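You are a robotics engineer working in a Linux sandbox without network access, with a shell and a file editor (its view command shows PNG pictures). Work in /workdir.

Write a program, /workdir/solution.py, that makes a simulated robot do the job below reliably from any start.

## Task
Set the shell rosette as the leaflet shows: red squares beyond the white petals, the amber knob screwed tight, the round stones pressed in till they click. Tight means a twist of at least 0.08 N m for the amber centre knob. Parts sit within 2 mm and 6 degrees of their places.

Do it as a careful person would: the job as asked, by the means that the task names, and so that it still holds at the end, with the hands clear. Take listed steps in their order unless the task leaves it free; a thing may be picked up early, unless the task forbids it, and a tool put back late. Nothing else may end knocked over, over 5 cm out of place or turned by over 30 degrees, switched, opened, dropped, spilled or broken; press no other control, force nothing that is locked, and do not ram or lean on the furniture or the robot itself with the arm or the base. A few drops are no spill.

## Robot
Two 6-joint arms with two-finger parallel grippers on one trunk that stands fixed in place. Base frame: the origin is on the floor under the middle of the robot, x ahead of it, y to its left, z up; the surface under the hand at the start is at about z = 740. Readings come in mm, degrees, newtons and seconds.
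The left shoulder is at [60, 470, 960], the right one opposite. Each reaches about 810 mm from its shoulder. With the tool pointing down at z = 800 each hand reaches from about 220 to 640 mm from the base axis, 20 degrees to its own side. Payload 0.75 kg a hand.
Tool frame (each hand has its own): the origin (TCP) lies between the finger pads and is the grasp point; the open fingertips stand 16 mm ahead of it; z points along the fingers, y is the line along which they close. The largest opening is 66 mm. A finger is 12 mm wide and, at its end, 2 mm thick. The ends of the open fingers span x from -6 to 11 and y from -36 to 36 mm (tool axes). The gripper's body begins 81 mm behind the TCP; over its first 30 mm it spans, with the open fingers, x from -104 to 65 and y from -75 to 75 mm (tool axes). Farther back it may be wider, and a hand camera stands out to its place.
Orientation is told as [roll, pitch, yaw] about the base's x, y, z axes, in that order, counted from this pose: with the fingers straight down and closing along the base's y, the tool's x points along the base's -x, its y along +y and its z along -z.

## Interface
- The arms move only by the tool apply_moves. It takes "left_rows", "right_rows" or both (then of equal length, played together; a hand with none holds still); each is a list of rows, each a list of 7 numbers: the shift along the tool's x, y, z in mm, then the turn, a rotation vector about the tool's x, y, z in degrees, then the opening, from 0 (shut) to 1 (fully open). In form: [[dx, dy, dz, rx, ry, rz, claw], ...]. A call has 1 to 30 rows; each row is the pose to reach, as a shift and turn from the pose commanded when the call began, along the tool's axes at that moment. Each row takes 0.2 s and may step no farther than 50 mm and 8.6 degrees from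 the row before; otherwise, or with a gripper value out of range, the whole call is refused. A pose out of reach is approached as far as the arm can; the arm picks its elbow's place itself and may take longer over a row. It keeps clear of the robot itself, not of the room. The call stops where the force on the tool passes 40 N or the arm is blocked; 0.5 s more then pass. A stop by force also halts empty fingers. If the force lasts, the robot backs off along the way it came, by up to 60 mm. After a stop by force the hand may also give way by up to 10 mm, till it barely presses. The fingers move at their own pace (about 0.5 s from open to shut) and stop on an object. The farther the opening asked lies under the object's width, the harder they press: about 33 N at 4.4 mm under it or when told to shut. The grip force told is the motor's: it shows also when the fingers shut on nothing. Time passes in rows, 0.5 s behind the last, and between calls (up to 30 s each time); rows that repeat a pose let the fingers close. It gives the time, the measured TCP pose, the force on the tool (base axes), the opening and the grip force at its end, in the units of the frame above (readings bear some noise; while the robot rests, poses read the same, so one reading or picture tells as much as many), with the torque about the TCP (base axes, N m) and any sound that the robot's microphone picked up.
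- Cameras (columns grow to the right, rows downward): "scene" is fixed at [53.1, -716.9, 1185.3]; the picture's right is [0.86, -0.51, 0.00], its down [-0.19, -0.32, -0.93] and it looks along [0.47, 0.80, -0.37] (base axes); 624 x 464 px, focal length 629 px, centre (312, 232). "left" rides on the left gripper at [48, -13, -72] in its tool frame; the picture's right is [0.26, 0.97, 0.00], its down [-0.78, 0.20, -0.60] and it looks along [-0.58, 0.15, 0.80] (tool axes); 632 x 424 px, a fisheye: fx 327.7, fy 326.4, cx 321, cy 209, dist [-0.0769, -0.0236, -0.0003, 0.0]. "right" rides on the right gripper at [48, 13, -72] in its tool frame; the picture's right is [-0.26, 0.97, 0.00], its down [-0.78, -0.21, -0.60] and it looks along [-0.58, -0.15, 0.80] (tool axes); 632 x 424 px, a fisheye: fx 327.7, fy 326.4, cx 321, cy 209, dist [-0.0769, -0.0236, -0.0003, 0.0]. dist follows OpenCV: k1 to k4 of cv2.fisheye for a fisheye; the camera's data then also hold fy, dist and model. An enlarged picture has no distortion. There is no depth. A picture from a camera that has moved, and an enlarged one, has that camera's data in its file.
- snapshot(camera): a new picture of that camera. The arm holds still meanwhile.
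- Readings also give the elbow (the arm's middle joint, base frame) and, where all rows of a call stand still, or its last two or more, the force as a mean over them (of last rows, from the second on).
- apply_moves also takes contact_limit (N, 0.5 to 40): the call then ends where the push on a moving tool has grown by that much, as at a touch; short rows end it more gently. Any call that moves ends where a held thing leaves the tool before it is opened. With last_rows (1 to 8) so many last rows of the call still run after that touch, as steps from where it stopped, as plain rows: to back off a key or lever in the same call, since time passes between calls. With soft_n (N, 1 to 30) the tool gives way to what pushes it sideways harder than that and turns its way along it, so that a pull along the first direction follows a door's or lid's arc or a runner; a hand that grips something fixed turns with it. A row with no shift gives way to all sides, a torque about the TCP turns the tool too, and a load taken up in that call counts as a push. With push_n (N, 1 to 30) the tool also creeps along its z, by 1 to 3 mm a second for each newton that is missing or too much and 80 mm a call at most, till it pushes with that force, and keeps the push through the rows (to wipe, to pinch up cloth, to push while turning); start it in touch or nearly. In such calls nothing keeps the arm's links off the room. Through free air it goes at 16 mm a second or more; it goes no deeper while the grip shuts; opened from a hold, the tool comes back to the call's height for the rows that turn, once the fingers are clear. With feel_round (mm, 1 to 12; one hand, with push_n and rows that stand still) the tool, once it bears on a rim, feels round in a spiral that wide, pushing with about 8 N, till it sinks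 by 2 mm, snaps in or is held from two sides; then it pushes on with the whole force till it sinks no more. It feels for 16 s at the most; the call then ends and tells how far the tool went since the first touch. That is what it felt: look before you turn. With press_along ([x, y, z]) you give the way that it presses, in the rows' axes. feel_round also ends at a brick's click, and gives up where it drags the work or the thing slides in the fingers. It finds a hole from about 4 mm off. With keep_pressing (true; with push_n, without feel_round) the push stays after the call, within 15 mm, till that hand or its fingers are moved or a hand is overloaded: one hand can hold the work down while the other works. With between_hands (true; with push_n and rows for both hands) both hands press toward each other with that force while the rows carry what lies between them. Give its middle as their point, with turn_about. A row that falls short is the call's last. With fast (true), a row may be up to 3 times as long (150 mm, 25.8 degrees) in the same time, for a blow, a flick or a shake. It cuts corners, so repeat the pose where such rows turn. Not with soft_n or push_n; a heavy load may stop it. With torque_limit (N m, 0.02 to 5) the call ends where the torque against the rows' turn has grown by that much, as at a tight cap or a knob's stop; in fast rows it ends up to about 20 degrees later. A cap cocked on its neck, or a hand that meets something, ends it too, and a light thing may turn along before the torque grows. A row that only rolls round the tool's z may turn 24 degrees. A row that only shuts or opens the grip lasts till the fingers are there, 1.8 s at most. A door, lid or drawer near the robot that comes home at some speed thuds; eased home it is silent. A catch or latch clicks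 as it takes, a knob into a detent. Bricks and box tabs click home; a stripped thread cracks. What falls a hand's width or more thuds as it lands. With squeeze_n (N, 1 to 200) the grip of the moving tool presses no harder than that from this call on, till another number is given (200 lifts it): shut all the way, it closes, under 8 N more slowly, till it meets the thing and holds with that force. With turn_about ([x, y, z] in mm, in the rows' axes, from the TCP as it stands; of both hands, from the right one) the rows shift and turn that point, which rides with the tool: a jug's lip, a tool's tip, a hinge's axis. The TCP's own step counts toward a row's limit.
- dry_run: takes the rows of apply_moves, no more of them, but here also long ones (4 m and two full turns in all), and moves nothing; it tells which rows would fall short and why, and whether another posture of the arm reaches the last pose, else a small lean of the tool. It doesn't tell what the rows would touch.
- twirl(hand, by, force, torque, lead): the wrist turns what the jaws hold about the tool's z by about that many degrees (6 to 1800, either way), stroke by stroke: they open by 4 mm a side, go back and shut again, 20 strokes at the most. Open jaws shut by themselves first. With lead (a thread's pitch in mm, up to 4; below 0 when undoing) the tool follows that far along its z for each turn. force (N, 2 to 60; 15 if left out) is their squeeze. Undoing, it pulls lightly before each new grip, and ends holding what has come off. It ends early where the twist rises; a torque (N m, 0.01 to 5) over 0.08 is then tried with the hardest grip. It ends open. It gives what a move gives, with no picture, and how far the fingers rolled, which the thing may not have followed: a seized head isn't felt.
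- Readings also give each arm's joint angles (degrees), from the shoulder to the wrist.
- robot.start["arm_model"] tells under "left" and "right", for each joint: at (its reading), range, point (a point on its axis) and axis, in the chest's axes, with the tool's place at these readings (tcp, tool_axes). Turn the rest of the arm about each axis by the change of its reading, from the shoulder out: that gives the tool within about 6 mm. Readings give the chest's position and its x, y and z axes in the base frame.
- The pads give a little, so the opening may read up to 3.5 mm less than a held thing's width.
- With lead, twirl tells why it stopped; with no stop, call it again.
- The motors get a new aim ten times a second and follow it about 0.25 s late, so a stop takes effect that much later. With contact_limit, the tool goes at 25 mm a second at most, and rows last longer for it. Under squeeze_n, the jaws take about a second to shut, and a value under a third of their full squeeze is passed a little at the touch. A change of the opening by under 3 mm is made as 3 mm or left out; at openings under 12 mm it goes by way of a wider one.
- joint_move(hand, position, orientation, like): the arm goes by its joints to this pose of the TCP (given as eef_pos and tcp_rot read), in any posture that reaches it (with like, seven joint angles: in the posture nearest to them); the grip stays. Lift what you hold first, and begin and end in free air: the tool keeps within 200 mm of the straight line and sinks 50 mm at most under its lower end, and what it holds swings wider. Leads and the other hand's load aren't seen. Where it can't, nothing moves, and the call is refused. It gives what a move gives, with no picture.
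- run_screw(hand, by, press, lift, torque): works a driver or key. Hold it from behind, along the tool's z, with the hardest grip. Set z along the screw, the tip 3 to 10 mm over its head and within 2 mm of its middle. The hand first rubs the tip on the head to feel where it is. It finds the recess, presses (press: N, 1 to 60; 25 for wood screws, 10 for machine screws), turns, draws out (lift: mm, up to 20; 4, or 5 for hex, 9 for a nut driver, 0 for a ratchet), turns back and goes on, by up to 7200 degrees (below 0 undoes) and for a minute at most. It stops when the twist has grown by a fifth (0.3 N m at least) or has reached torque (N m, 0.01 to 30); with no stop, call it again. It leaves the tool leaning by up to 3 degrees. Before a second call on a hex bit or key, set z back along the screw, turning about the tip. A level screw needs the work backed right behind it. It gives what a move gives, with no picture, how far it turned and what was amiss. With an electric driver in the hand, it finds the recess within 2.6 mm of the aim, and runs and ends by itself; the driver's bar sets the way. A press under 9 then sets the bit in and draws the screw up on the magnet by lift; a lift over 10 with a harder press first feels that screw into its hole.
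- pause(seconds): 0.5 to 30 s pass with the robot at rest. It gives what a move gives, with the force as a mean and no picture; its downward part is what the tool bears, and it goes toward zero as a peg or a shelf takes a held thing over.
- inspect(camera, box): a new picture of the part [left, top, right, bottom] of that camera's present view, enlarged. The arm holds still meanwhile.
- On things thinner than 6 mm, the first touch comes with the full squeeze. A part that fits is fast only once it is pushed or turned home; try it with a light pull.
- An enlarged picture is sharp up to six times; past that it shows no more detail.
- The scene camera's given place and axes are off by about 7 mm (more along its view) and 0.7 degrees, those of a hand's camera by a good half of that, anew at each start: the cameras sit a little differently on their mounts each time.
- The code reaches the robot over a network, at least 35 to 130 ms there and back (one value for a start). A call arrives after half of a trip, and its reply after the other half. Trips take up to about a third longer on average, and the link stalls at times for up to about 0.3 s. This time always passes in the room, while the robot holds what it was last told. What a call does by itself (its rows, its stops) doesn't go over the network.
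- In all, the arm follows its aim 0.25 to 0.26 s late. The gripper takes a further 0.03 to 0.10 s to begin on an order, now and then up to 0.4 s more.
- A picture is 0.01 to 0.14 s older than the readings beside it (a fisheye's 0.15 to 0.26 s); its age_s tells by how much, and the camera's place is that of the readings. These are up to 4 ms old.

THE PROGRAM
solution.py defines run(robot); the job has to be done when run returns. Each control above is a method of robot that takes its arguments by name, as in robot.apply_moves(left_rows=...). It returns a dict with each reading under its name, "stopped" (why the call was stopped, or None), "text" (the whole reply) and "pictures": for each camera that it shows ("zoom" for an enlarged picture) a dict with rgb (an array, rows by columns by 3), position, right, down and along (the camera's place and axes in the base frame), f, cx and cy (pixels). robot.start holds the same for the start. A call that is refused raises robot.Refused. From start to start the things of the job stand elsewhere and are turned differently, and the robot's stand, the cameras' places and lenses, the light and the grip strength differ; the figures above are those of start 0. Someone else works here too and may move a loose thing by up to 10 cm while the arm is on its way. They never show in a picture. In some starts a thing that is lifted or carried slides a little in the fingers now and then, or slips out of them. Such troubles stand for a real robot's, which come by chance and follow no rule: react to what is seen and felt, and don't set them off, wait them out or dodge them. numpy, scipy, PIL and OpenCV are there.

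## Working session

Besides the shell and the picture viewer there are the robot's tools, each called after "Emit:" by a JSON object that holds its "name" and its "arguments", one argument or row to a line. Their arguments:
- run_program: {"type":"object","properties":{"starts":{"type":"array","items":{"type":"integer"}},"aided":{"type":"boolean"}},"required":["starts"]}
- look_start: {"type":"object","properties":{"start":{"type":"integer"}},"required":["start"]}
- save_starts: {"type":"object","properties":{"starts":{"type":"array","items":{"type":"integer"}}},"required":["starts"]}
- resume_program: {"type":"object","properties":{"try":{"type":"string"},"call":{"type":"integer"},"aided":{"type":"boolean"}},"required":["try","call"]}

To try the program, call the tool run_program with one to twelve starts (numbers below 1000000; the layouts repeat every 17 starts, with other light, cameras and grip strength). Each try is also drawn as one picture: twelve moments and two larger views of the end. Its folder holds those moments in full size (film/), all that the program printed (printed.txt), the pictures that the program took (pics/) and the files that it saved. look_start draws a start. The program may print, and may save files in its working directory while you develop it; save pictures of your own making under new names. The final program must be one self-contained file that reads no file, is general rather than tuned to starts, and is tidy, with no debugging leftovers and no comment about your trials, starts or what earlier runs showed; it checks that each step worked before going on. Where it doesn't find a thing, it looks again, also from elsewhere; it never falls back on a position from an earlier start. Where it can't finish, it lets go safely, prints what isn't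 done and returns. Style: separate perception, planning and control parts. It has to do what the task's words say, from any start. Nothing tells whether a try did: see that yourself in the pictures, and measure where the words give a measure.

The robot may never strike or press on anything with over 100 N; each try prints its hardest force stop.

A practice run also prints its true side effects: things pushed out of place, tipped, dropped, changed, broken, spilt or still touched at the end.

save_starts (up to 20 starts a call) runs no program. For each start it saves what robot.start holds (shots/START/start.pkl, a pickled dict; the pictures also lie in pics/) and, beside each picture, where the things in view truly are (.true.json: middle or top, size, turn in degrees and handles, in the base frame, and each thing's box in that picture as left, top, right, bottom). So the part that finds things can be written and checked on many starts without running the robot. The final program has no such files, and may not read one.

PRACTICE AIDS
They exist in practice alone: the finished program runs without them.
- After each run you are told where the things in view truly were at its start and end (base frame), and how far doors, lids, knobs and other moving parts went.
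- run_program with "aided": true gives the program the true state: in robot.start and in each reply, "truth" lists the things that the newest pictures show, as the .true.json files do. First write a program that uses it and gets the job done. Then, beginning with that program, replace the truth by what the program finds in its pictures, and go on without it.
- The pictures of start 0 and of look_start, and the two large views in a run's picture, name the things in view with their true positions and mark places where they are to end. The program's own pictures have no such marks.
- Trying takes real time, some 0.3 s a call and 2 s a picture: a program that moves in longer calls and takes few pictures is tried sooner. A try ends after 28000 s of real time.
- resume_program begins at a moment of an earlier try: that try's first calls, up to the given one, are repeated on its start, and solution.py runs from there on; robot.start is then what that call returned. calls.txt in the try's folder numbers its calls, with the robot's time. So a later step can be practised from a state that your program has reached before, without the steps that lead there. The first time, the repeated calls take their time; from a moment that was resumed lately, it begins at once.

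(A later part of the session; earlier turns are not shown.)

```bash
cd /workdir && cat src/g_scout.py
```

```text
from f_control import *
# ======================================================================================
# Looking about: moves made for the sake of a picture
# ======================================================================================


class Scout:
    """Carries the hand cameras about and keeps the picture of the bench up to date."""

    ASIDE, ALOFT = (290, 480, 930), (340, 250, 1020)

    def __init__(self, arms, bench):
        self.arms, self.bench = arms, bench
        self.active = None

    def travel(self, arm, joints, margin):
        """Takes an arm to a posture, after the other one has made room; False if it was stopped."""
        if self.active not in (arm, None):
            self.park(self.active)
        self.active = arm
        for pace in (40, 20, 20):
            if (arm.adrift() or not arm.synced) and self.bench.room(arm.pose(), arm.points()) > 5:
                trace("sync", arm.synced, arm.aim - arm.read())
                arm.sync()
            if arm.follow(route(self.bench, arm, joints, arm.points(), margin), pace if arm.load is None else 20):
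                if not arm.adrift():
                    return True
            elif arm.load is None:
                arm.glide(shifted(arm.pose(), 25 * EZ))
            else:
                break
        return False

    def park(self, arm, place=ASIDE):
        self.active = arm
        home = frame(tool_axes(-10 * arm.side), np.multiply(place, [1, arm.side, 1]))
        self.travel(arm, arm.joints_for(home), 50)
        self.active = None

    def nearest_arm(self, place):
        return min(self.arms, key=lambda arm: norm(place - arm.kinematics.shoulder) - 60 * (arm is self.active))

    def face(self, arm, target, distances, margin, wish=lambda joints, lines: 6 * lines[:, 2], least_steep=0.5):
        """Goes to the best viewpoint on a target; wish(joints, lines) adds to their costs."""
        joints, lines, costs = viewpoints(self.bench, arm, target, distances, margin, least_steep)
        if not len(joints):
            return False
        if arm.load is None:
            arm.opening = FULL_GAP
        return self.travel(arm, joints[np.argmin(costs + wish(joints, lines))], min(margin, 60))

    def trace_rims(self, view, guess, extra=()):
        """The plaque's pose in a camera's frame, near a guess, or None. Extra parts may hide some rims."""
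        bodies = [put(part.seat, part.shape.corners) for part in self.bench.parts if part.seat is not None]
        covers = [put(guess, np.c_[body[:, :2], np.maximum(body[:, 2], 0)]) for body in bodies]
        covers += [put(inv(view.pose), body) for body in extra]
        level = self.bench.charted and angle_between((view.pose @ guess)[:3, 2], EZ) < 0.1
        local, most_lean = trace_plaque(view, guess, covers, level), 4 if self.bench.charted else 12
        return local if local is not None and angle_between((view.pose @ local)[:3, 2], EZ) < most_lean else None

    def sight_plaque(self, arm, sure, extra=()):
        """A picture of the plaque from where the arm is, and its pose in that camera (or None)."""
        guess = self.bench.plaque
        if sure:
            view = arm.look(put(guess, RIM), 20)
            local = self.trace_rims(view, inv(view.pose) @ guess, extra)
            if local is not None:
                return view, local
        view = arm.look()
        scales = (1,) if sure or self.bench.charted else (0.9, 0.95, 1, 1.05, 1.1)
        for reach in (40, 140):
            local = search_plaque(view, inv(view.pose) @ guess, reach, range(-30, 30, 3), scales)
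            if local is not None:
                rough = view.pose @ local
                close = arm.look(put(rough, RIM), 25)
                local = search_plaque(close, inv(close.pose) @ rough, 15, (-2, 0, 2), (0.97, 1, 1.03))
                local = None if local is None else self.trace_rims(close, local, extra)
                if local is not None:
                    return close, local
        return view, None

    def calibrate_arms(self):
        """Looks at the plaque from many sides with each arm, and fits the arms' errors to that."""
        sightings, views, bench = [], [], self.bench
        for arm in self.arms:
            arm.sync()
            self.park(arm)
        for arm in self.arms:
            visited, own = [], []

            def wish(joints, lines):
                novelty = np.min([norm((joints - q) * [3, 2, 2, 1.5, 1.5, 0.6]) for q in visited or [999]], 0)
                return -novelty / 15 if own else 8 * lines[:, 2] - np.minimum(novelty, 80) / 15

            while len(own) < 10 and len(visited) < 20:
                if not sightings:
                    bench.plaque = bench.FIRST_LOOKS[len(visited) % len(bench.FIRST_LOOKS)]
                distances, margin = ([170, 220], 50) if own else ([280], 90)
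                self.face(arm, bench.plaque[:3, 3], distances, margin, wish, 0.65)
                visited.append(arm.joints())
                view, local = self.sight_plaque(arm, len(own) >= 2)
                if local is not None:
                    own.append(view)
                    sightings.append((arm, view.read, local))
                    calibrate(self.arms, sightings)
                    view.refresh()
                    bench.plaque = flat_pose(view.pose @ local, RIM_Z)
            if len(own) < 5:
                raise GiveUp(f"the {arm.name} hand's camera doesn't find the plaque")
            for view in own:
                view.refresh()
            arm.mat = mat_colour(own, bench.plaque)
            edges = []
            self.face(arm, bench.plaque[:3, 3] + [-90, 140 * arm.side, -25], [170], 40, lambda _, lines: lines[:, 2])
            for gap in (12, 40, FULL_GAP):
                arm.grip(gap)
                edges.append(finger_edges(arm.look(put(arm.pose(), [[0, y * (gap / 2 + 8), 5] for y in (-1, 1)]))))
            arm.finger_edges = [np.vstack(values) for values in zip(*edges)]
            calibrate(self.arms, sightings)
            trace("calibrated", arm.name, len(own), len(visited), arm.errors)
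            for x, y in (-170, 50), (-130, 240), (40, 280):
                if self.face(arm, np.r_[bench.plaque[:2, 3] + [x, y * arm.side], MAT_Z], [270], 70):
                    views.append(arm.look())
            views += own
        for view in views:
            view.refresh()
        bench.plaque = flat_pose(own[-1].pose @ sightings[-1][2], RIM_Z)
        return views

    def survey(self):
        """Calibrates the arms, and finds the plaque, the mat, the leaflet and the parts."""
        views, bench = self.calibrate_arms(), self.bench
        places, tints = chart(views)
        bench.mat, bench.mat_half = find_mat(places, tints, bench.plaque)
        bench.leaflet, bench.leaflet_half = find_leaflet(places, tints, bench.mat, bench.mat_half)
        bench.home, bench.charted = bench.plaque[:3, 3].copy(), True
        self.take_stock([view for view in views if view.focal < 300], False)

    def take_stock(self, views, on_plaque=True):
        """Adds the parts that these pictures show and that aren't known yet."""
        bench, groups = self.bench, []
        spots = [spot for view in views for spot in spot_parts(view, bench.plaque)]
        for colour, place, worth in sorted(spots, key=lambda spot: -spot[2]):
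            known = [part for part in bench.parts + bench.phantoms if part.colour == colour]
            if (bench.off_leaflet(place) < 0 or bench.off_mat(place) > 160
                    or not on_plaque and bench.off_plaque(place) < 0
                    or any(norm(part.place - place) < 20 for part in known)):
                continue
            group = next((g for g in groups if g[0].colour == colour and norm(g[0].place - place) < 22), None)
            if group is None:
                groups.append([Part(colour, place), worth])
            else:
                group[1] += worth
        for part, _ in sorted(groups, key=lambda group: -group[1]):
            if len(bench.loose(part.colour)) < len(bench.free_seats(part.colour)):
                bench.parts.append(part)
                trace("stock", part.colour, part.place)

    def look_around(self, spot):
        arm = self.nearest_arm(spot)
        if self.face(arm, spot, [230, 270], 60):
            self.take_stock([arm.look()])

    def search(self, colour):
        """Looks all over the bench for a missing part."""
        bench = self.bench
        x, y = grid([-170, -20, 130], [-340, -170, 0, 170, 340])
        for spot in sorted(put(bench.mat, np.c_[x, y, 0 * x]), key=bench.off_plaque):
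            self.look_around(spot)
            if bench.loose(colour):
                return
        bench.phantoms = []
        raise Setback(f"the next {colour} {SHAPES[colour].name} is nowhere to be seen")

    def check_plaque(self, view, extra=()):
        """The plaque's pose as one picture has it; the bench is brought up to date."""
        guess = inv(view.pose) @ self.bench.plaque
        local = self.trace_rims(view, guess, extra)
        if local is None:
            guess = search_plaque(view, guess, 16, range(-12, 13, 3), (1,))
            local = None if guess is None else self.trace_rims(view, guess, extra)
        if local is None:
            raise Setback("the plaque isn't where it was seen")
        trace("plaque", offset(self.bench.plaque, view.pose @ local))
        self.bench.move_plaque(flat_pose(view.pose @ local, RIM_Z))
        return view.pose @ local

    def find_plaque(self, arm):
        """Looks for the plaque from above, wherever it may have got to; gives the picture and its pose there."""
        bench, used = self.bench, []

        def wish(joints, lines):
            return 5 * lines[:, 2] - np.minimum(np.min([norm(joints - q) for q in used or [999]], 0), 60) / 15

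        for distance in (190, 240, 280, 280):
            self.face(arm, bench.plaque[:3, 3], [distance], distance / 4, wish)
            used.append(arm.joints())
            view, local = self.sight_plaque(arm, len(used) == 1)
            if local is not None:
                seen = max(view.pose @ local @ frame(about(2, np.array([0, 60, -60, 120, -120, 180]))),
                           key=lambda pose: sum(shows_colour(view, part.colour, pose @ part.seat)
                                                for part in bench.parts if part.seat is not None))
                pose = flat_pose(seen, RIM_Z)
                trace("found plaque", offset(bench.plaque, pose))
                if norm((pose - bench.plaque)[:3, 3]) > 15:
                    bench.home += (pose - bench.plaque)[:3, 3]
                bench.move_plaque(pose)
                return view, seen
        raise Setback("the plaque is nowhere to be seen")

    def measure(self, part):
        """Finds out from close by how a loose part lies; False if it has to stay a guess, or unknown."""
        bench, arm = self.bench, self.nearest_arm(part.place)
        part.pose, views, used = None, [], []

        def wish(joints, lines):
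            slant = np.abs(angle_between(lines, -EZ) - 38) / 6
            novelty = np.min([angle_between(lines, line) for line in used] or [90], 0)
            before = np.array([part.place - share * lines for share in (25, 45, 70)])
            clear = np.minimum(bench.off_ground(before), bench.off_parts(before, part)).min(0)
            variety = part.tries * np.sin(part.tries * joints[:, 5])
            return slant - np.minimum(novelty, 60) / 12 + 3 * (clear < 8) + variety

        for _ in range(4):
            if not self.face(arm, part.place, [135, 170], 14, wish):
                break
            views.insert(0, arm.look(part.place + CUBE * (part.shape.radius + 4), 4))
            used.append(unit(part.place - views[0].pose[:3, 3]))
            patch = colour_patch(views[0], part.colour, part.place, 35)
            if patch is None:
                trace("measure: no patch")
                if len(views) == 1 and len(used) > 1:
                    bench.lose(part)
                    raise Setback(f"{part} isn't where it was seen")
                views = []
                continue
            pose, share, lead = locate_part(views[:3], part.colour, part.place, bench.levels(part.place),
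                                            bench.floor(part.place))
            trace("measure", part.colour, len(views), share, lead, *(() if pose is None else (pose[:3, 3], pose[2, :3], part.shape.lean(pose))))
            if share < 0.45:
                if part.pose is None:
                    part.place = views[0].on_level(patch.mean(0), part.place[2])
                views = views[:int(share > 0.3)]
                continue
            part.lies_at(pose)
            if len(views) > 2 or lead > 0.12 and (len(views) > 1 or part.shape.lean(pose) < 4):
                return True
        return False
```

```bash
cd /workdir && cat src/h_hands.py
```

```text
from g_scout import *
# ======================================================================================
# Handling: picking, putting down, seating, screwing, pressing and dragging
# ======================================================================================


class Hands:
    """Carries out single moves, and checks each of them."""

    HOVER, STROKE, TIGHT = 24.0, 156.0, 0.19
    DITHER = np.array([0, 0, 1, 1, 1, 1])[:, None] * about(2, 90.0 * np.arange(6))[..., 0]

    def __init__(self, scout):
        self.scout, self.bench = scout, scout.bench

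    def hover(self, arm, tool):
        """Goes to a place just above a tool pose."""
        goal = shifted(tool, self.HOVER * EZ)
        if arm.load is None:
            arm.opening = FULL_GAP
        if not self.scout.travel(arm, arm.joints_for(goal), 16) or norm(arm.miss(goal)) > 25:
            raise Setback("the arm was stopped on its way" + " or lost its load" * (arm.load is not None))

    def rise(self, arm):
        return arm.glide(shifted(arm.pose(), self.HOVER * EZ))

    def close_on(self, arm, tool, width, spare=SPARE):
        """Comes down round a thing and grips it."""
        arm.opening = width + spare
        arm.glide(shifted(tool, 12 * EZ))
        arm.settle(shifted(tool, 12 * EZ), 1.8, 6, tries=2)
        arm.settle(tool, 0.9, 1.4)
        if norm(arm.miss(tool)) > 3.5:
            raise Setback("the fingers don't get down round their aim")
        arm.grip(0)
        trace("shut", arm.gap(), width, arm.miss(tool))
        if not max(width - 5.5, 1.5) < arm.gap() < width + 2.5:
            raise Setback("the fingers didn't close as they should")

    def let_go(self, arm, spare=SPARE):
        """Eases off, opens the fingers a little, and takes them clear."""
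        arm.push(0 * EZ)
        arm.grip(arm.gap() + 1.5 + spare)
        if arm.load is not None:
            arm.load.part.held, arm.load = False, None
        self.rise(arm)

    def approach(self, move):
        """Hovers over a loose part, and sees exactly where it lies."""
        arm, part = move.arm, move.part
        self.hover(arm, part.pose @ move.grasp)
        view = arm.look(part.place + CUBE * part.shape.radius, 4)
        pose, share = refit_part(view, part.colour, part.pose, np.diag([0.02, 0.02, 0.3, 4, 4, 0.02]),
                                 self.bench.floor(part.place))
        trace("pick refit", offset(part.pose, pose), share)
        if share < 0.35 or part.shape.apart(part.pose, pose) > 6:
            raise Setback(f"{part} doesn't lie as it was seen")
        part.lies_at(frame(part.pose[:3, :3], pose[:3, 3]) if part.shape.folds > 4 else pose)

    def topple(self, move, stroke):
        """Nudges a stone that lies on its side with the shut fingertips, so that it tips onto its sole."""
        arm, part = move.arm, move.part
        self.approach(move)
        tool = part.pose @ move.grasp
        arm.grip(0)
        arm.glide(shifted(tool, 10 * EZ))
        arm.settle(tool, 1.5, 1.8)
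        trace("topple from", arm.miss(tool))
        arm.glide(shifted(tool, stroke), 5)
        trace("topple to", arm.miss(shifted(tool, stroke)))
        part.place, part.pose = part.place + 0.7 * stroke, None
        self.rise(arm)

    def pick(self, move):
        arm, part = move.arm, move.part
        self.approach(move)
        self.close_on(arm, part.pose @ move.grasp, move.width)
        move.grasp = inv(part.pose) @ arm.pose()
        move.grasp[:3, 3] += move.grasp[:3, 1] * centring(part.shape, move.grasp)
        arm.load, part.held = move, True
        if not self.rise(arm):
            raise Setback(f"{part} slipped from the fingers")

    def look_at_load(self, move, points=np.zeros((0, 3))):
        """A picture of the held part, and the part's corners; its place in the fingers is brought up to date."""
        arm, part = move.arm, move.part
        view = arm.look(np.vstack([put(arm.pose() @ inv(move.grasp), part.shape.corners), points]), 12)
        guess, axes = view.tool @ inv(move.grasp), np.kron(np.eye(2), view.tool[:3, :3])
        pose, share = refit_part(view, part.colour, guess, axes @ np.diag([0.02, 0.5, 0.05, 2, 0.01, 1]) @ axes.T)
        if part.shape.folds > 4:
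            pose = pose @ frame(about(2, rotvec(inv(pose) @ guess)[2]))
        trace("in hand", axes.T @ offset(guess, pose), share)
        if share > 0.35:
            move.grasp = inv(pose) @ view.tool
        elif move.seat is not None:
            raise Setback(f"{part} sits badly in the fingers")
        return view, put(pose, part.shape.corners)

    def put_down(self, move):
        arm, part = move.arm, move.part
        self.hover(arm, move.drop)
        self.look_at_load(move)
        lowest = min(put(move.drop @ inv(move.grasp), part.shape.corners)[:, 2].min(),
                     put(move.drop, hand_points(move.width))[:, 2].min())
        tool = shifted(move.drop, (MAT_Z - lowest) * EZ)
        arm.glide(shifted(tool, 4 * EZ), 6)
        for _ in range(2):
            if arm.miss(tool)[2] > 1.2:
                arm.lower(arm.miss(tool)[2] + 1)
        trace("down", arm.miss(tool))
        part.place, part.pose = put(arm.pose() @ inv(move.grasp), part.shape.middle), None
        self.let_go(arm)

    def insert(self, move):
        """Brings the held part into its setting, or the knob on its stud; gives the tool's pose with it home."""
        arm, part, bench = move.arm, move.part, self.bench
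        entry = STUD_HEIGHT if part.shape is KNOB else RIM_HEIGHT
        self.hover(arm, bench.plaque @ move.seat @ move.grasp)
        for aside in self.DITHER:
            view, body = self.look_at_load(move, put(bench.plaque @ move.seat, CUBE * [42, 42, 0]))
            plaque = self.scout.check_plaque(view, [body])
            tool = frame((bench.plaque @ move.seat)[:3, :3], (plaque @ move.seat)[:3, 3] + aside) @ move.grasp
            trace("as held", arm.joints_for(tool), strain(arm, arm.joints_for(tool)), np.degrees(np.arcsin(tool[2, 1])), bench.room(tool, hand_points(move.width - 4 + SPARE), part, 0.05 * (TIP[2] - hand_points(move.width - 4 + SPARE)[:, 2])))
            if not np.isfinite(grasp_costs(bench, arm, part, tool[None], move.width - 4, -3.5, 8)[0]):
                raise Setback(f"{part} can't be set as it is held")
            if arm.miss(tool)[2] > entry + 9:
                arm.glide(shifted(tool, (entry + 5) * EZ))
            arm.settle(shifted(tool, (entry - 1.5) * EZ), 0.6, 3, rise=5.5)
            arm.lower(arm.miss(tool)[2] - entry + RIM_HEIGHT + 2)
            trace("lowered", arm.miss(tool), arm.value("ft_force")[2], tool)
            if arm.miss(tool)[2] > entry - 2.5:
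                arm.bear_down(tool, 4)
                trace("pushed", arm.miss(tool), arm.value("ft_force")[2], tool)
            if arm.gap() < move.width - 6:
                raise Setback(f"{part} slipped from the fingers")
            if arm.miss(tool)[2] < entry - 1.3:
                return tool
            arm.glide(shifted(tool, (entry + 6) * EZ))
        raise Setback(f"{part} doesn't go in")

    def set_stone(self, move):
        """Sets the held stone; a round one is pushed in while the fingers still keep it straight."""
        arm, part = move.arm, move.part
        clicks, snaps = arm.link.clicks, part.shape is ROUND
        tool = self.insert(move)
        for force in (8, 13) * snaps:
            if arm.link.clicks == clicks:
                arm.bear_down(tool, force)
                trace("held press", force, arm.miss(tool), arm.value("ft_force")[2])
        part.seat, part.presses = move.seat, 0
        part.lies_at(self.bench.plaque @ part.seat)
        self.let_go(arm, SPARE - 4)
        part.fast = snaps and arm.link.clicks > clicks

    def check_stone(self, part, view):
        """Makes sure that a stone sits in its setting; one that doesn't counts as loose again."""
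        if not sits_well(view, part.colour, self.scout.check_plaque(view) @ part.seat):
            part.seat, part.pose, part.fast = None, None, False
            raise Setback(f"{part} doesn't sit in its setting")

    def press(self, move):
        """Presses on a stone with the shut fingertips: a round one till it clicks, others lightly home."""
        arm, part = move.arm, move.part
        self.hover(arm, part.pose @ move.grasp)
        self.check_stone(part, arm.look(put(part.pose, CUBE * [42, 42, 8]), 4))
        clicks, snaps, highest = arm.link.clicks, part.shape is ROUND, 0
        part.presses += 1
        arm.grip(0)
        for aside in self.DITHER[part.presses::2]:
            tool = shifted(part.pose @ move.grasp, 2 * aside)
            arm.glide(shifted(tool, 7 * EZ))
            arm.settle(tool, 1.0, 3.5, rise=6)
            arm.lower(arm.miss(tool)[2] + 1)
            trace("touch", arm.miss(tool), arm.value("ft_force")[2], tool)
            highest = max(highest, arm.miss(tool)[2])
            for force in (10, 16, 21) if snaps else (5,):
                free = arm.bear_down(tool, force)
                trace("press", force, arm.miss(tool), arm.value("ft_force")[2], tool)
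                home = arm.link.clicks > clicks if snaps else arm.miss(tool)[2] < 1.8
                if home or not free or norm(arm.miss(tool)[:2]) > 5:
                    break
            arm.push(0 * EZ)
            if home:
                break
        self.rise(arm)
        part.fast = arm.link.clicks > clicks if snaps else home
        if not part.fast:
            if part.presses > 1 + snaps or highest > 3.6:
                part.seat, part.pose = None, None
            raise Setback(f"{part} doesn't go home")

    def start_knob(self, move):
        """Puts the knob on its stud and gives it its first turn."""
        arm, twins = move.arm, move.seat @ KNOB.twins
        rolls = arm.joints_for(self.bench.plaque @ twins @ move.grasp)[:, 5]
        move.seat = twins[np.abs(rolls + self.STROKE - 10).argmin()]
        self.insert(move)
        move.part.seat = move.seat
        move.part.lies_at(self.bench.plaque @ move.seat)
        self.turn_knob(arm, self.STROKE)

    def twist(self, arm):
        """The torque against screwing in, with the wrist's own friction (about 0.05 N m) in it."""
        return arm.value("moment")[2]

    def turn_knob(self, arm, roll, force=5.5):
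        """One stroke; bearing down keeps the plaque from turning along. True if the twist has ended it."""
        arm.push(-force * EZ)
        for angle in np.linspace(arm.joints()[5], roll, 4)[1:]:
            stiff = not arm.roll(angle, torque_limit=0.15 if roll > 0 else 0.6) or self.twist(arm) > self.TIGHT
            trace("stroke", arm.joints()[5], self.twist(arm) * 1000, arm.gap(), arm.value("ft_force"), arm.value("eef_pos"))
            if stiff:
                break
        self.let_go(arm)
        return stiff

    def take_knob(self, arm, knob, roll):
        """Grips the knob on its stud with the wrist at an angle; gives how high it still stands."""
        self.hover(arm, knob_grip(self.bench, arm, roll))
        view = arm.look(put(self.bench.plaque, CUBE * [48, 48, 8]), 4)
        height = knob_height(view, self.scout.check_plaque(view))
        if height is None:
            self.bench.lose(knob)
            raise Setback("the knob doesn't stand on its stud")
        self.close_on(arm, knob_grip(self.bench, arm, roll), KNOB_WIDTH)
        return height

    def tighten(self, arm):
        """Turns the gripped knob on in small steps; True once it has borne the full twist."""
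        arm.push(-9 * EZ)
        start, hits = arm.joints()[5], 0
        for step in range(1, 12):
            if not arm.roll(start + 3 * step):
                break
            hits += self.twist(arm) > self.TIGHT
            trace("tighten", arm.joints()[5], self.twist(arm) * 1000, arm.gap())
            if hits == 2:
                break
        self.let_go(arm)
        return hits == 2

    def screw(self, arm, knob):
        """Screws the knob down, stroke by stroke, and tightens it."""
        for _ in range(12):
            height = self.take_knob(arm, knob, -self.STROKE)
            if self.turn_knob(arm, self.STROKE, 8 if height < 2.2 else 5.5):
                height = self.take_knob(arm, knob, 0)
                if self.tighten(arm):
                    if height < 2.8:
                        knob.fast = True
                        return
                    self.take_knob(arm, knob, self.STROKE)
                    self.turn_knob(arm, -self.STROKE)
        raise Setback("the knob doesn't come tight")

    def drag(self, move, shift):
        """Slides the plaque over the mat, by its knob or its stud."""
        arm, bench = move.arm, self.bench
        self.hover(arm, bench.plaque @ move.grasp)
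        self.scout.check_plaque(arm.look(put(bench.plaque, CUBE * [55, 55, 0]), 4))
        tool = bench.plaque @ move.grasp
        self.close_on(arm, tool, move.width, SPARE - 3)
        before = arm.miss(tool)
        goal = shifted(tool, before * [1, 1, 0] + shift)
        if arm.glide(goal) and norm(arm.miss(goal)[:2]) > 3:
            arm.glide(shifted(goal, np.clip(-arm.miss(goal), -15, 15) * [1, 1, 0]))
        arm.push(0 * EZ)
        trace("dragged", arm.miss(shifted(tool, shift)), arm.gap(), arm.value("ft_force"))
        bench.move_plaque(shifted(bench.plaque, (arm.miss(tool) - before) * [1, 1, 0]))
        self.let_go(arm, SPARE - 3)
        arm.grip(FULL_GAP)
        self.scout.check_plaque(arm.look(put(bench.plaque, CUBE * [55, 55, 0]), 4))

    def stand_clear(self, arm):
        """After a setback: frees the hand, and puts down what it still holds."""
        move = arm.load
        if move is not None and arm.gap() < move.width - 7:
            move.part.place = put(arm.pose(), TIP)
            move.part.place[2] = MAT_Z
            self.bench.lose(move.part)
            arm.load = move = None
        low = self.bench.room(arm.pose(), arm.points()) < 10
        if move is None:
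            if low:
                self.let_go(arm, SPARE - 4)
            return
        if low:
            self.rise(arm)
        self.scout.find_plaque(arm)
        move.seat, move.drop = None, plan_drop(self.bench, move)
        if move.drop is None:
            raise GiveUp("there is no room to put a part down")
        self.put_down(move)
```

```bash
cd /workdir && cat src/d_parts.py
```

```text
from c_plaque import *
# ======================================================================================
# Perception: the parts, by their colours and their outlines
# ======================================================================================

TINTS = {"white": (-0.07, 0.16), "pink": (0.34, 0.27), "red": (0.93, 0.08),
         "blue": (-0.34, 0.77), "teal": (-0.77, 0.16), "amber": (0.2, -0.8)}
REACHES, SHADE = (4, 2.5, 1.6, 1.0, 0.7, 0.7), 0.5
RESTING, LOOSE = np.diag([0, 0, 0.4, 4, 4, 0]), np.diag([0.003] * 3 + [1e-4] * 3)


def ramp(values, low, high):
    return np.clip((values - low) / (high - low), 0, 1)


def likeness(rgb, mat, colour):
    """How surely each pixel has the colour of a part, from 0 to 1."""
    red, blue, light = tint(rgb, mat)
    if colour == "white":
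        return ramp(light, 0.1, 0.35) * ramp(blue, 0.02, 0.1) * ramp(-np.abs(red + 0.06), -0.2, -0.12)
    a, b = TINTS[colour]
    along, across = (red * a + blue * b) / (a * a + b * b), (blue * a - red * b) / (a * a + b * b)
    spread = 0.75 if colour == "amber" else 0.4
    return (ramp(along, 0.35, 0.6) * ramp(spread - np.abs(across) / np.maximum(along, 0.1), -0.1, 0.1)
            * ramp(light + np.maximum(red, blue), -1.2, -0.8))


def silhouette(view, points, count):
    """Evenly spaced places on the outline of a convex body: its points, their pixels, the normals."""
    pixels = view.project(points)
    ring = cv2.convexHull(pixels.astype(np.float32), returnPoints=False)[:, 0]
    after = np.roll(ring, -1)
    sides = pixels[after] - pixels[ring]
    ends = np.cumsum(norm(sides))
    stations = (np.arange(count) + 0.5) * ends[-1] / count
    side = np.searchsorted(ends, stations)
    share = 1 - ((ends[side] - stations) / norm(sides[side]))[:, None]
    places = points[ring[side]] * (1 - share) + points[after[side]] * share
    return places, view.project(places), unit(sides[side][:, ::-1] * [1, -1])


def tangent_planes(view, pixels, normals):
    """Outward normals of the planes through the camera and lines in its picture."""
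    local = np.c_[normals * view.focal, -(normals * (pixels - view.centre)).sum(1)]
    return unit(local) @ view.pose[:3, :3].T


def outline_odds(colours, mat, colour, pitch, blur, rimmed):
    """Weights for places along lines out of a part: its colour ends at its outline, and no rim lies within."""
    beyond = np.cumsum(likeness(colours, mat, colour)[:, ::-1], 1)[:, ::-1] * pitch
    within = np.cumsum(likeness(colours, mat, "amber") * (beyond < 0.3), 1) * pitch * rimmed
    return np.exp(-(np.maximum(beyond - blur, 0) + np.clip(within - blur - 0.2, 0, 0.6)) / 0.8)


def trace_edges(view, points, colour, reach, count=64, floor=0):
    """Looks for the sharp edge of a body within reach of where its outline is expected.

    Gives the outline's points, the planes that the edges lie in, and how clear each edge is
    (below zero where it is hidden, or lower than the floor).
    """
    places, pixels, normals = silhouette(view, points, count)
    scale = view.focal / max(put(inv(view.pose), places)[:, 2].mean(), 30)
    pitch = max(0.7, reach * scale / 24)
    half = int(np.ceil((reach * scale + 4) / pitch))
    steps = np.arange(-half, half + 1) * pitch
    lines = pixels[:, None] + normals[:, None] * steps[:, None]
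    beside = normals[:, None, ::-1] * [1, -1] * max(1.0, 0.15 * scale)
    colours = np.mean([sample(view.rgb, lines + k * beside) for k in (-2, -1, 0, 1, 2)], 0)
    slopes = norm(ndimage.gaussian_filter1d(np.log(colours + 30), max(1, 1.0 / pitch), axis=1, order=1))
    slopes = np.sqrt(slopes / pitch + 1e-6)
    if colour:
        rimmed = floor > 0 and colour != "amber"
        slopes = slopes * outline_odds(colours, view.mat, colour, pitch / scale, 1.5 / scale, rimmed)
    place, height, inside = edge_peaks(slopes * np.exp(-0.35 * (steps / steps[-1]) ** 2), steps)
    clear = ramp(height, 0.06, 0.14) * inside
    core = lines[:, np.abs(steps) <= 0.7 * scale + 2]
    hidden = ~view.shows(core).all(1) | (places[:, 2] < floor)
    if colour:
        hidden |= view.behind_fingers(core).any(1)
        hidden |= view.behind_fingers((pixels + normals * place[:, None])[:, None])[:, 0]
    return places, tangent_planes(view, pixels + normals * place[:, None], normals), np.where(hidden, -1, clear)


def align(poses, terms, prior, softness):
    """One robust step that brings a body's points onto their planes; gives its poses and the misses.

    Each picture has a term and a pose. As a camera's place is never quite right, the further poses
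    may shift a little against the first one. The prior is a pose and a stiffness about it.
    """
    points, normals, levels, weights = (np.concatenate(values) for values in zip(*terms))
    owners = np.repeat(np.arange(len(terms)), [len(term[0]) for term in terms])
    misses = (points * normals).sum(1) - levels
    slopes = np.hstack([normals, np.radians(np.cross(points - poses[owners, :3, 3], normals)),
                        *(normals * (owners == k)[:, None] for k in range(1, len(terms)))])
    slips = (poses[1:, :3, 3] - poses[0, :3, 3]).ravel()
    stiffness = np.diag(np.r_[[1e-3] * 3, [2e-4] * 3, [0.3] * len(slips)])
    stiffness[:6, :6] += prior[1]
    pull, change = np.r_[prior[1] @ offset(poses[0], prior[0]), -0.3 * slips], np.zeros(len(stiffness))
    for _ in range(4):
        trust = np.maximum(weights, 0) / (1 + ((misses + slopes @ change) / softness) ** 2)
        change = np.linalg.solve(slopes.T * trust @ slopes + stiffness, pull - slopes.T @ (trust * misses))
    change /= max(1, np.abs(change).max() / 25)
    places = poses[:, :3, 3] + change[:3] + np.r_[0, 0, 0, change[6:]].reshape(-1, 3)
    return frame(rot(change[3:6]) @ poses[:, :3, :3], places), misses + slopes @ change


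def fit_edges(views, corners, colour, pose, prior, reaches, floor):
    """Refines a part's pose on its edges; also gives the share of its outline that agrees."""
    poses = np.array([pose] * len(views))
    for reach in reaches:
        terms = []
        for view, pose in zip(views, poses):
            places, normals, clear = trace_edges(view, put(pose, corners), colour, reach, floor=floor)
            terms.append((places, normals, normals @ view.pose[:3, 3], clear))
        poses, misses = align(poses, terms, prior, reach / 4)
    clear = np.concatenate([term[3] for term in terms])
    agreeing = (np.maximum(clear, 0) * np.exp(-(misses / 0.2) ** 2)).sum()
    return poses[0], agreeing / max((clear >= 0).sum(), 24 * len(views))


def colour_patch(view, colour, place, radius):
    """The outline in pixels of the patch of a colour that lies nearest to a place, or None."""
    middle = view.project(place)
    span = radius * view.focal / max(put(inv(view.pose), place)[2], 20)
    stride = max(1, int(span / 80))
    axes = [np.arange(max(0, int(m - span)), min(size, int(m + span)), stride) for m, size in zip(middle, view.size)]
    if min(map(len, axes)) < 5:
        return None
    pixels = np.stack(np.meshgrid(*axes), -1)
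    colours, free = sample(view.rgb, pixels), ~view.behind_fingers(pixels)
    shade = np.clip(np.median(colours[free, 1]) / view.mat[1], SHADE, 1.1) if free.any() else 1
    mask = (likeness(colours, shade * view.mat, colour) > 0.4) & free
    grain = max(2, int(span / stride / radius * (4 if colour == "amber" else 1)))
    mask = cv2.morphologyEx(mask.astype(np.uint8), cv2.MORPH_CLOSE, np.ones((3, 3), np.uint8))
    mask = ndimage.binary_opening(ndimage.binary_fill_holes(mask), np.ones((grain, grain)))
    labels, count = ndimage.label(mask)
    patches = [pixels[labels == k + 1] for k in range(count)]
    patches = [p for p in patches if len(p) * (stride * radius / span) ** 2 > 50]
    if not patches:
        return None
    return cv2.convexHull(min(patches, key=lambda p: norm(p.mean(0) - middle)).astype(np.float32))[:, 0]


def patch_planes(views, colour, place, radius):
    """Planes that touch a part's colour patches from all round, and how far the part must reach each."""
    normals, found = about(2, np.arange(0, 360, 11.25))[:, :2, 0], []
    for view in views:
        patch = colour_patch(view, colour, place, radius)
        if patch is None:
            return None
        pixels = patch[(normals @ patch.T).argmax(1)]
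        outside = pixels[:, None] + normals[:, None] * np.array([2, 5, 9])[:, None]
        free = view.shows(outside).all(1) & ~view.behind_fingers(outside).any(1)
        planes = tangent_planes(view, pixels, normals)
        found.append((planes, planes @ view.pose[:3, 3] + 0.3, free * (0.15 if colour == "white" else 0.5)))
    return [np.concatenate(values) for values in zip(*found)]


def fit_patches(planes, corners, pose, prior, rounds=7):
    """Rough pose of a part from the planes round its colour patches, and the mean misfit."""
    normals, levels, snug = planes
    for _ in range(rounds):
        placed = put(pose, corners)
        points = placed[(normals @ placed.T).argmax(1)]
        weights = np.where((points * normals).sum(1) < levels, 1, snug)
        (pose,), misses = align(pose[None], [(points, normals, levels, weights)], prior, 1.5)
    return pose, np.mean(weights * np.log1p(misses ** 2))


def best_fits(views, planes, shape, colour, starts, stiffness, count, floor):
    """Edge fits from those of the starting poses that go best with the colour patches."""
    rough = [(*fit_patches(planes, shape.corners, start, (start, stiffness)), start) for start in starts]
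    tried, fits = [], []
    for pose, _, start in sorted(rough, key=lambda fit: fit[1]):
        if len(tried) < count and all(shape.apart(pose, other) > 1.5 for other in tried):
            tried.append(pose)
            fits.append(fit_edges(views, shape.corners, colour, pose, (start, stiffness), REACHES, floor))
    return fits


def sole_evidence(view, shape, pose):
    """From -1 to 1: whether the crisp rim of the flat sole shows where this pose would have it."""
    sight = view.pose[:3, 3] - pose[:3, 3]
    if unit(sight) @ pose[:3, 2] > -0.3 or shape is KNOB:
        return 0
    places, pixels, normals = silhouette(view, put(pose, shape.corners[shape.corners[:, 2] == 0]), 240)
    lines = pixels[:, None] + normals[:, None] * np.linspace(-1.2, 1.2, 49)[:, None] * view.focal / norm(sight)
    colours = ndimage.uniform_filter1d(np.log(sample(view.rgb, lines) + 30), 10, axis=0, mode="wrap")
    fine, coarse = (ndimage.gaussian_filter1d(colours, width, axis=1, order=1) for width in (1.5, 4.5))
    facing = (unit(places - pose[:3, 3]) - pose[:3, 2]) @ unit(sight)
    crisp = norm(fine - coarse)[facing > min(0.7, np.median(facing)), 16:33].max(1)
    return 2 * ramp(np.percentile(crisp, 30), 0.005, 0.015) - 1


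def locate_part(views, colour, place, levels, floor):
    """The pose of a loose part, the share of its outline that agrees, and its lead over other attitudes.

    It may rest in any of its ways on one of the given levels, or lean on something. What lies
    lower than the floor may be hidden.
    """
    shape, fits, starts = SHAPES[colour], [], []
    planes = patch_planes(views, colour, place, 35)
    if planes is None:
        return None, 0, 0
    for level, (way, rest) in itertools.product(levels, enumerate(shape.rests)):
        turns = np.arange(0, 360 / shape.folds if way < 2 else 360, 30 if shape is SQUARE and way < 2 else 45)
        starts += [frame(about(2, turns), np.r_[place[:2], level]) @ rest]
        fits += best_fits(views, planes, shape, colour, starts[-1], RESTING, 3, floor)
    if max(share for _, share in fits) < 0.75:
        leaning = best_fits(views, planes, shape, colour, np.vstack(starts[:len(shape.rests)]), LOOSE, 8, floor)
        fits += [(pose, share - 0.1) for pose, share in leaning if shape.lean(pose) > 7 or not levels]
    scores = np.array([share + 0.15 * np.mean([sole_evidence(view, shape, pose) for view in views])
                       for pose, share in fits])
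    pose, share = fits[scores.argmax()]
    rivals = [angle_between(other[2, :3], shape.twins[:, :3, :3] @ pose[2, :3]).min() > 20 for other, _ in fits]
    return shape.upheld(pose), share, scores.max() - scores[rivals].max(initial=0)


def refit_part(view, colour, guess, stiffness, floor=0):
    """The pose of a part that should lie near a guess, and the share of its outline that agrees."""
    shape, prior = SHAPES[colour], (guess, stiffness)
    fits = [fit_edges([view], shape.corners, colour, guess, prior, REACHES[first:], floor) for first in (1, 3)]
    if max(share for _, share in fits) < 0.7:
        planes = patch_planes([view], colour, put(guess, shape.middle), 30)
        if planes is None:
            pose, share = fit_edges([view], shape.corners, colour, guess, prior, REACHES, floor)
            return pose, share - 0.2
        rough = fit_patches(planes, shape.corners, guess, prior)[0]
        fits += [fit_edges([view], shape.corners, colour, start, prior, REACHES, floor) for start in (guess, rough)]
    return max(fits, key=lambda fit: fit[1] - 0.04 * norm(offset(guess, fit[0])[:3]))


def shows_colour(view, colour, pose):
    """Whether a part's colour shows on most of its top, were it at this pose."""
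    shape = SHAPES[colour]
    colours = view.colours_at(put(pose, shape.corners[shape.corners[:, 2] > shape.height - 1.5]))
    return np.mean(likeness(np.nan_to_num(colours), SHADE * view.mat, colour) > 0.4) > 0.4


def sits_well(view, colour, seat):
    """Whether a stone lies level in its setting; only a square has room enough to lie turned in it."""
    shape = SHAPES[colour]
    pose, share = refit_part(view, colour, seat, np.diag([0.1, 0.1, 0.1, 0.02, 0.02, 0.02]), seat[2, 3] + 6.5)
    change = offset(seat, pose)
    trace("seat", colour, change, share, seat)
    return (share > 0.3 and norm(change[:2]) < 1.8 and change[2] < 2.8 and norm(change[3:5]) < 5
            and (shape is not SQUARE or abs(change[5]) < 5) and shows_colour(view, colour, seat))


def knob_height(view, plaque):
    """How high over the plaque's face the knob stands on the stud; None if it doesn't."""
    guesses = [plaque @ frame(place=(height - RIM_HEIGHT) * EZ) for height in (1, 5.5)]
    stiffness = np.diag([0.3, 0.3, 0.01, 1, 1, 4])
    fits = [refit_part(view, "amber", guess, stiffness, plaque[2, 3]) for guess in guesses]
    pose, share = max(fits, key=lambda fit: fit[1])
    place = (inv(plaque) @ pose)[:3, 3] + RIM_HEIGHT * EZ
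    trace("knob", place, share)
    return place[2] if share > 0.3 and norm(place[:2]) < 2.5 else None


def finger_edges(view):
    """Points on the fingertips' outlines, and the planes in the camera's frame that they are seen in."""
    shift = np.zeros(3)
    for reach in (3, 1.5, 0.8):
        fingers = [(FINGER_END + EY * view.gap / 2) * [1, side, 1] + shift for side in (-1, 1)]
        traces = [trace_edges(view, put(view.tool, finger), None, reach, 90) for finger in fingers]
        places, normals, clear = (np.concatenate(values) for values in zip(*traces))
        points = put(inv(view.tool), places) - shift
        found = (clear > 0.5) & (points[:, 2] > -5)
        term = places[found], normals[found], normals[found] @ view.pose[:3, 3], clear[found]
        rigid = view.tool, np.diag([0.05] * 3 + [1e3] * 3)
        shift = shift + (inv(view.tool) @ align(view.tool[None], [term], rigid, reach / 4)[0])[0, :3, 3]
    return points[found], normals[found] @ view.pose[:3, :3]


def mat_colour(views, plaque):
    """The colour of the mat, from a ring round the near side of the plaque."""
    radius, angle = grid([120, 130, 140], np.arange(80, 280, 5))
    ring = plaque[:3, 3] * [1, 1, 0] + MAT_Z * EZ + radius[:, None] * about(2, angle)[..., 0]
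    colours = np.vstack([view.colours_at(ring) for view in views])
    colours = colours[colours[:, 0] > 1.2 * colours[:, 2]]
    return np.median(colours, 0)


def chart(views):
    """The table from above: a grid of places, and the median tint that the views give each."""
    x, y = np.meshgrid(np.arange(150, 950, 2.0), np.arange(-560, 560, 2.0), indexing="ij")
    places = np.stack([x, y, np.full_like(x, MAT_Z)], -1)
    tints = np.sort([np.stack(tint(view.colours_at(places), view.mat), -1).astype(np.float16) for view in views], 0)
    middle = (~np.isnan(tints)).sum(0, keepdims=True) // 2
    return places, np.nan_to_num(np.take_along_axis(tints, middle, 0)[0].astype(np.float32), nan=-1)


def find_mat(places, tints, plaque):
    """The mat's pose and half sizes: the patch of its colour that the plaque lies on."""
    plain = (norm(tints[..., :2]) < 0.09) & (np.abs(tints[..., 2]) < 0.6)
    distance = norm(places[..., :2] - plaque[:2, 3])
    labels, _ = ndimage.label(ndimage.binary_opening(plain & (distance > PLAQUE_RADIUS), np.ones((9, 9))))
    near = np.bincount(labels[(labels > 0) & (distance < 170)]).argmax()
    middle, size, turn = cv2.minAreaRect(places[labels == near][:, :2].astype(np.float32))
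    quarter = round(turn / 90)
    return frame(about(2, turn - 90 * quarter), np.r_[middle, MAT_Z]), np.roll(size, quarter) / 2 + 1


def find_leaflet(places, tints, mat, half):
    """Pose and half width of the leaflet's foot: the first step up in brightness behind the mat."""
    depth = put(inv(mat), places)[..., 0] - half[0]
    light = ndimage.uniform_filter(tints[..., 2], 3)
    rise = np.roll(light, -2, 0) - np.roll(light, 3, 0)
    steps = (rise > 0.22) & (np.roll(light, -2, 0) > -0.1) & (np.roll(light, 4, 0) > -0.9)
    steps &= (depth > 20) & (depth < 200)
    columns = np.flatnonzero(steps.any(0))
    feet = places[steps.argmax(0)[columns], columns]
    best = np.zeros(len(feet), bool)
    for a, b in itertools.combinations(feet[::6], 2):
        if abs(b[0] - a[0]) < 0.4 * abs(b[1] - a[1]):
            best = max(best, np.abs(np.cross(feet - a, unit(b - a))[:, 2]) < 4, key=np.sum)
    line = max(np.split(feet[best], np.flatnonzero(np.diff(feet[best, 1]) > 25) + 1), key=len)
    if len(line) < 80:
        return mat @ frame(place=[half[0] + 35, 0, TABLE_Z - MAT_Z]), half[1]
    slope, start = np.polyfit(line[:, 1], line[:, 0], 1)
    middle, seen = (line[0, 1] + line[-1, 1]) / 2, np.ptp(line[:, 1]) / 2
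    pose = frame(about(2, -np.degrees(np.arctan(slope))), [start + slope * middle - 5, middle, TABLE_Z])
    return pose, max(seen, 2 * LEAFLET_HALF - seen)


def spot_parts(view, plaque):
    """Colour, rough place and worth of every patch in a picture that could be a part."""
    spots = []
    for colour in TINTS:
        mask = (likeness(cv2.blur(view.rgb, (2, 2)), view.mat, colour) > 0.45) & (view.fingers == 0)
        mask = cv2.morphologyEx(mask.astype(np.uint8), cv2.MORPH_CLOSE, np.ones((3, 3), np.uint8))
        grain = int(max(2, (6 if colour == "amber" else 3) * view.focal / (view.pose[2, 3] - MAT_Z) / 1.2))
        mask = cv2.morphologyEx(mask, cv2.MORPH_OPEN, np.ones((grain, grain), np.uint8))
        _, _, boxes, middles = cv2.connectedComponentsWithStats(mask)
        for box, middle in zip(boxes[1:], middles[1:]):
            place = view.on_level(middle, RIM_Z + SHAPES[colour].middle[2] - 2)
            if norm((place - plaque[:3, 3])[:2]) > PLAQUE_RADIUS:
                place = view.on_level(middle, MAT_Z + SHAPES[colour].middle[2] + 1)
            local, ray = put(inv(view.pose), place), view.rays(middle)
            area = box[4] * (local[2] / view.focal) ** 2 * local[2] / norm(local)
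            least, most = (300, 1800) if colour == "amber" else (130, 1500)
            if least < area < most and -ray[2] > 0.4 and box[4] > 0.3 * box[2] * box[3]:
                spots.append((colour, place, ray[2] ** 4 * min(area / least, 2.5)))
    return spots
```

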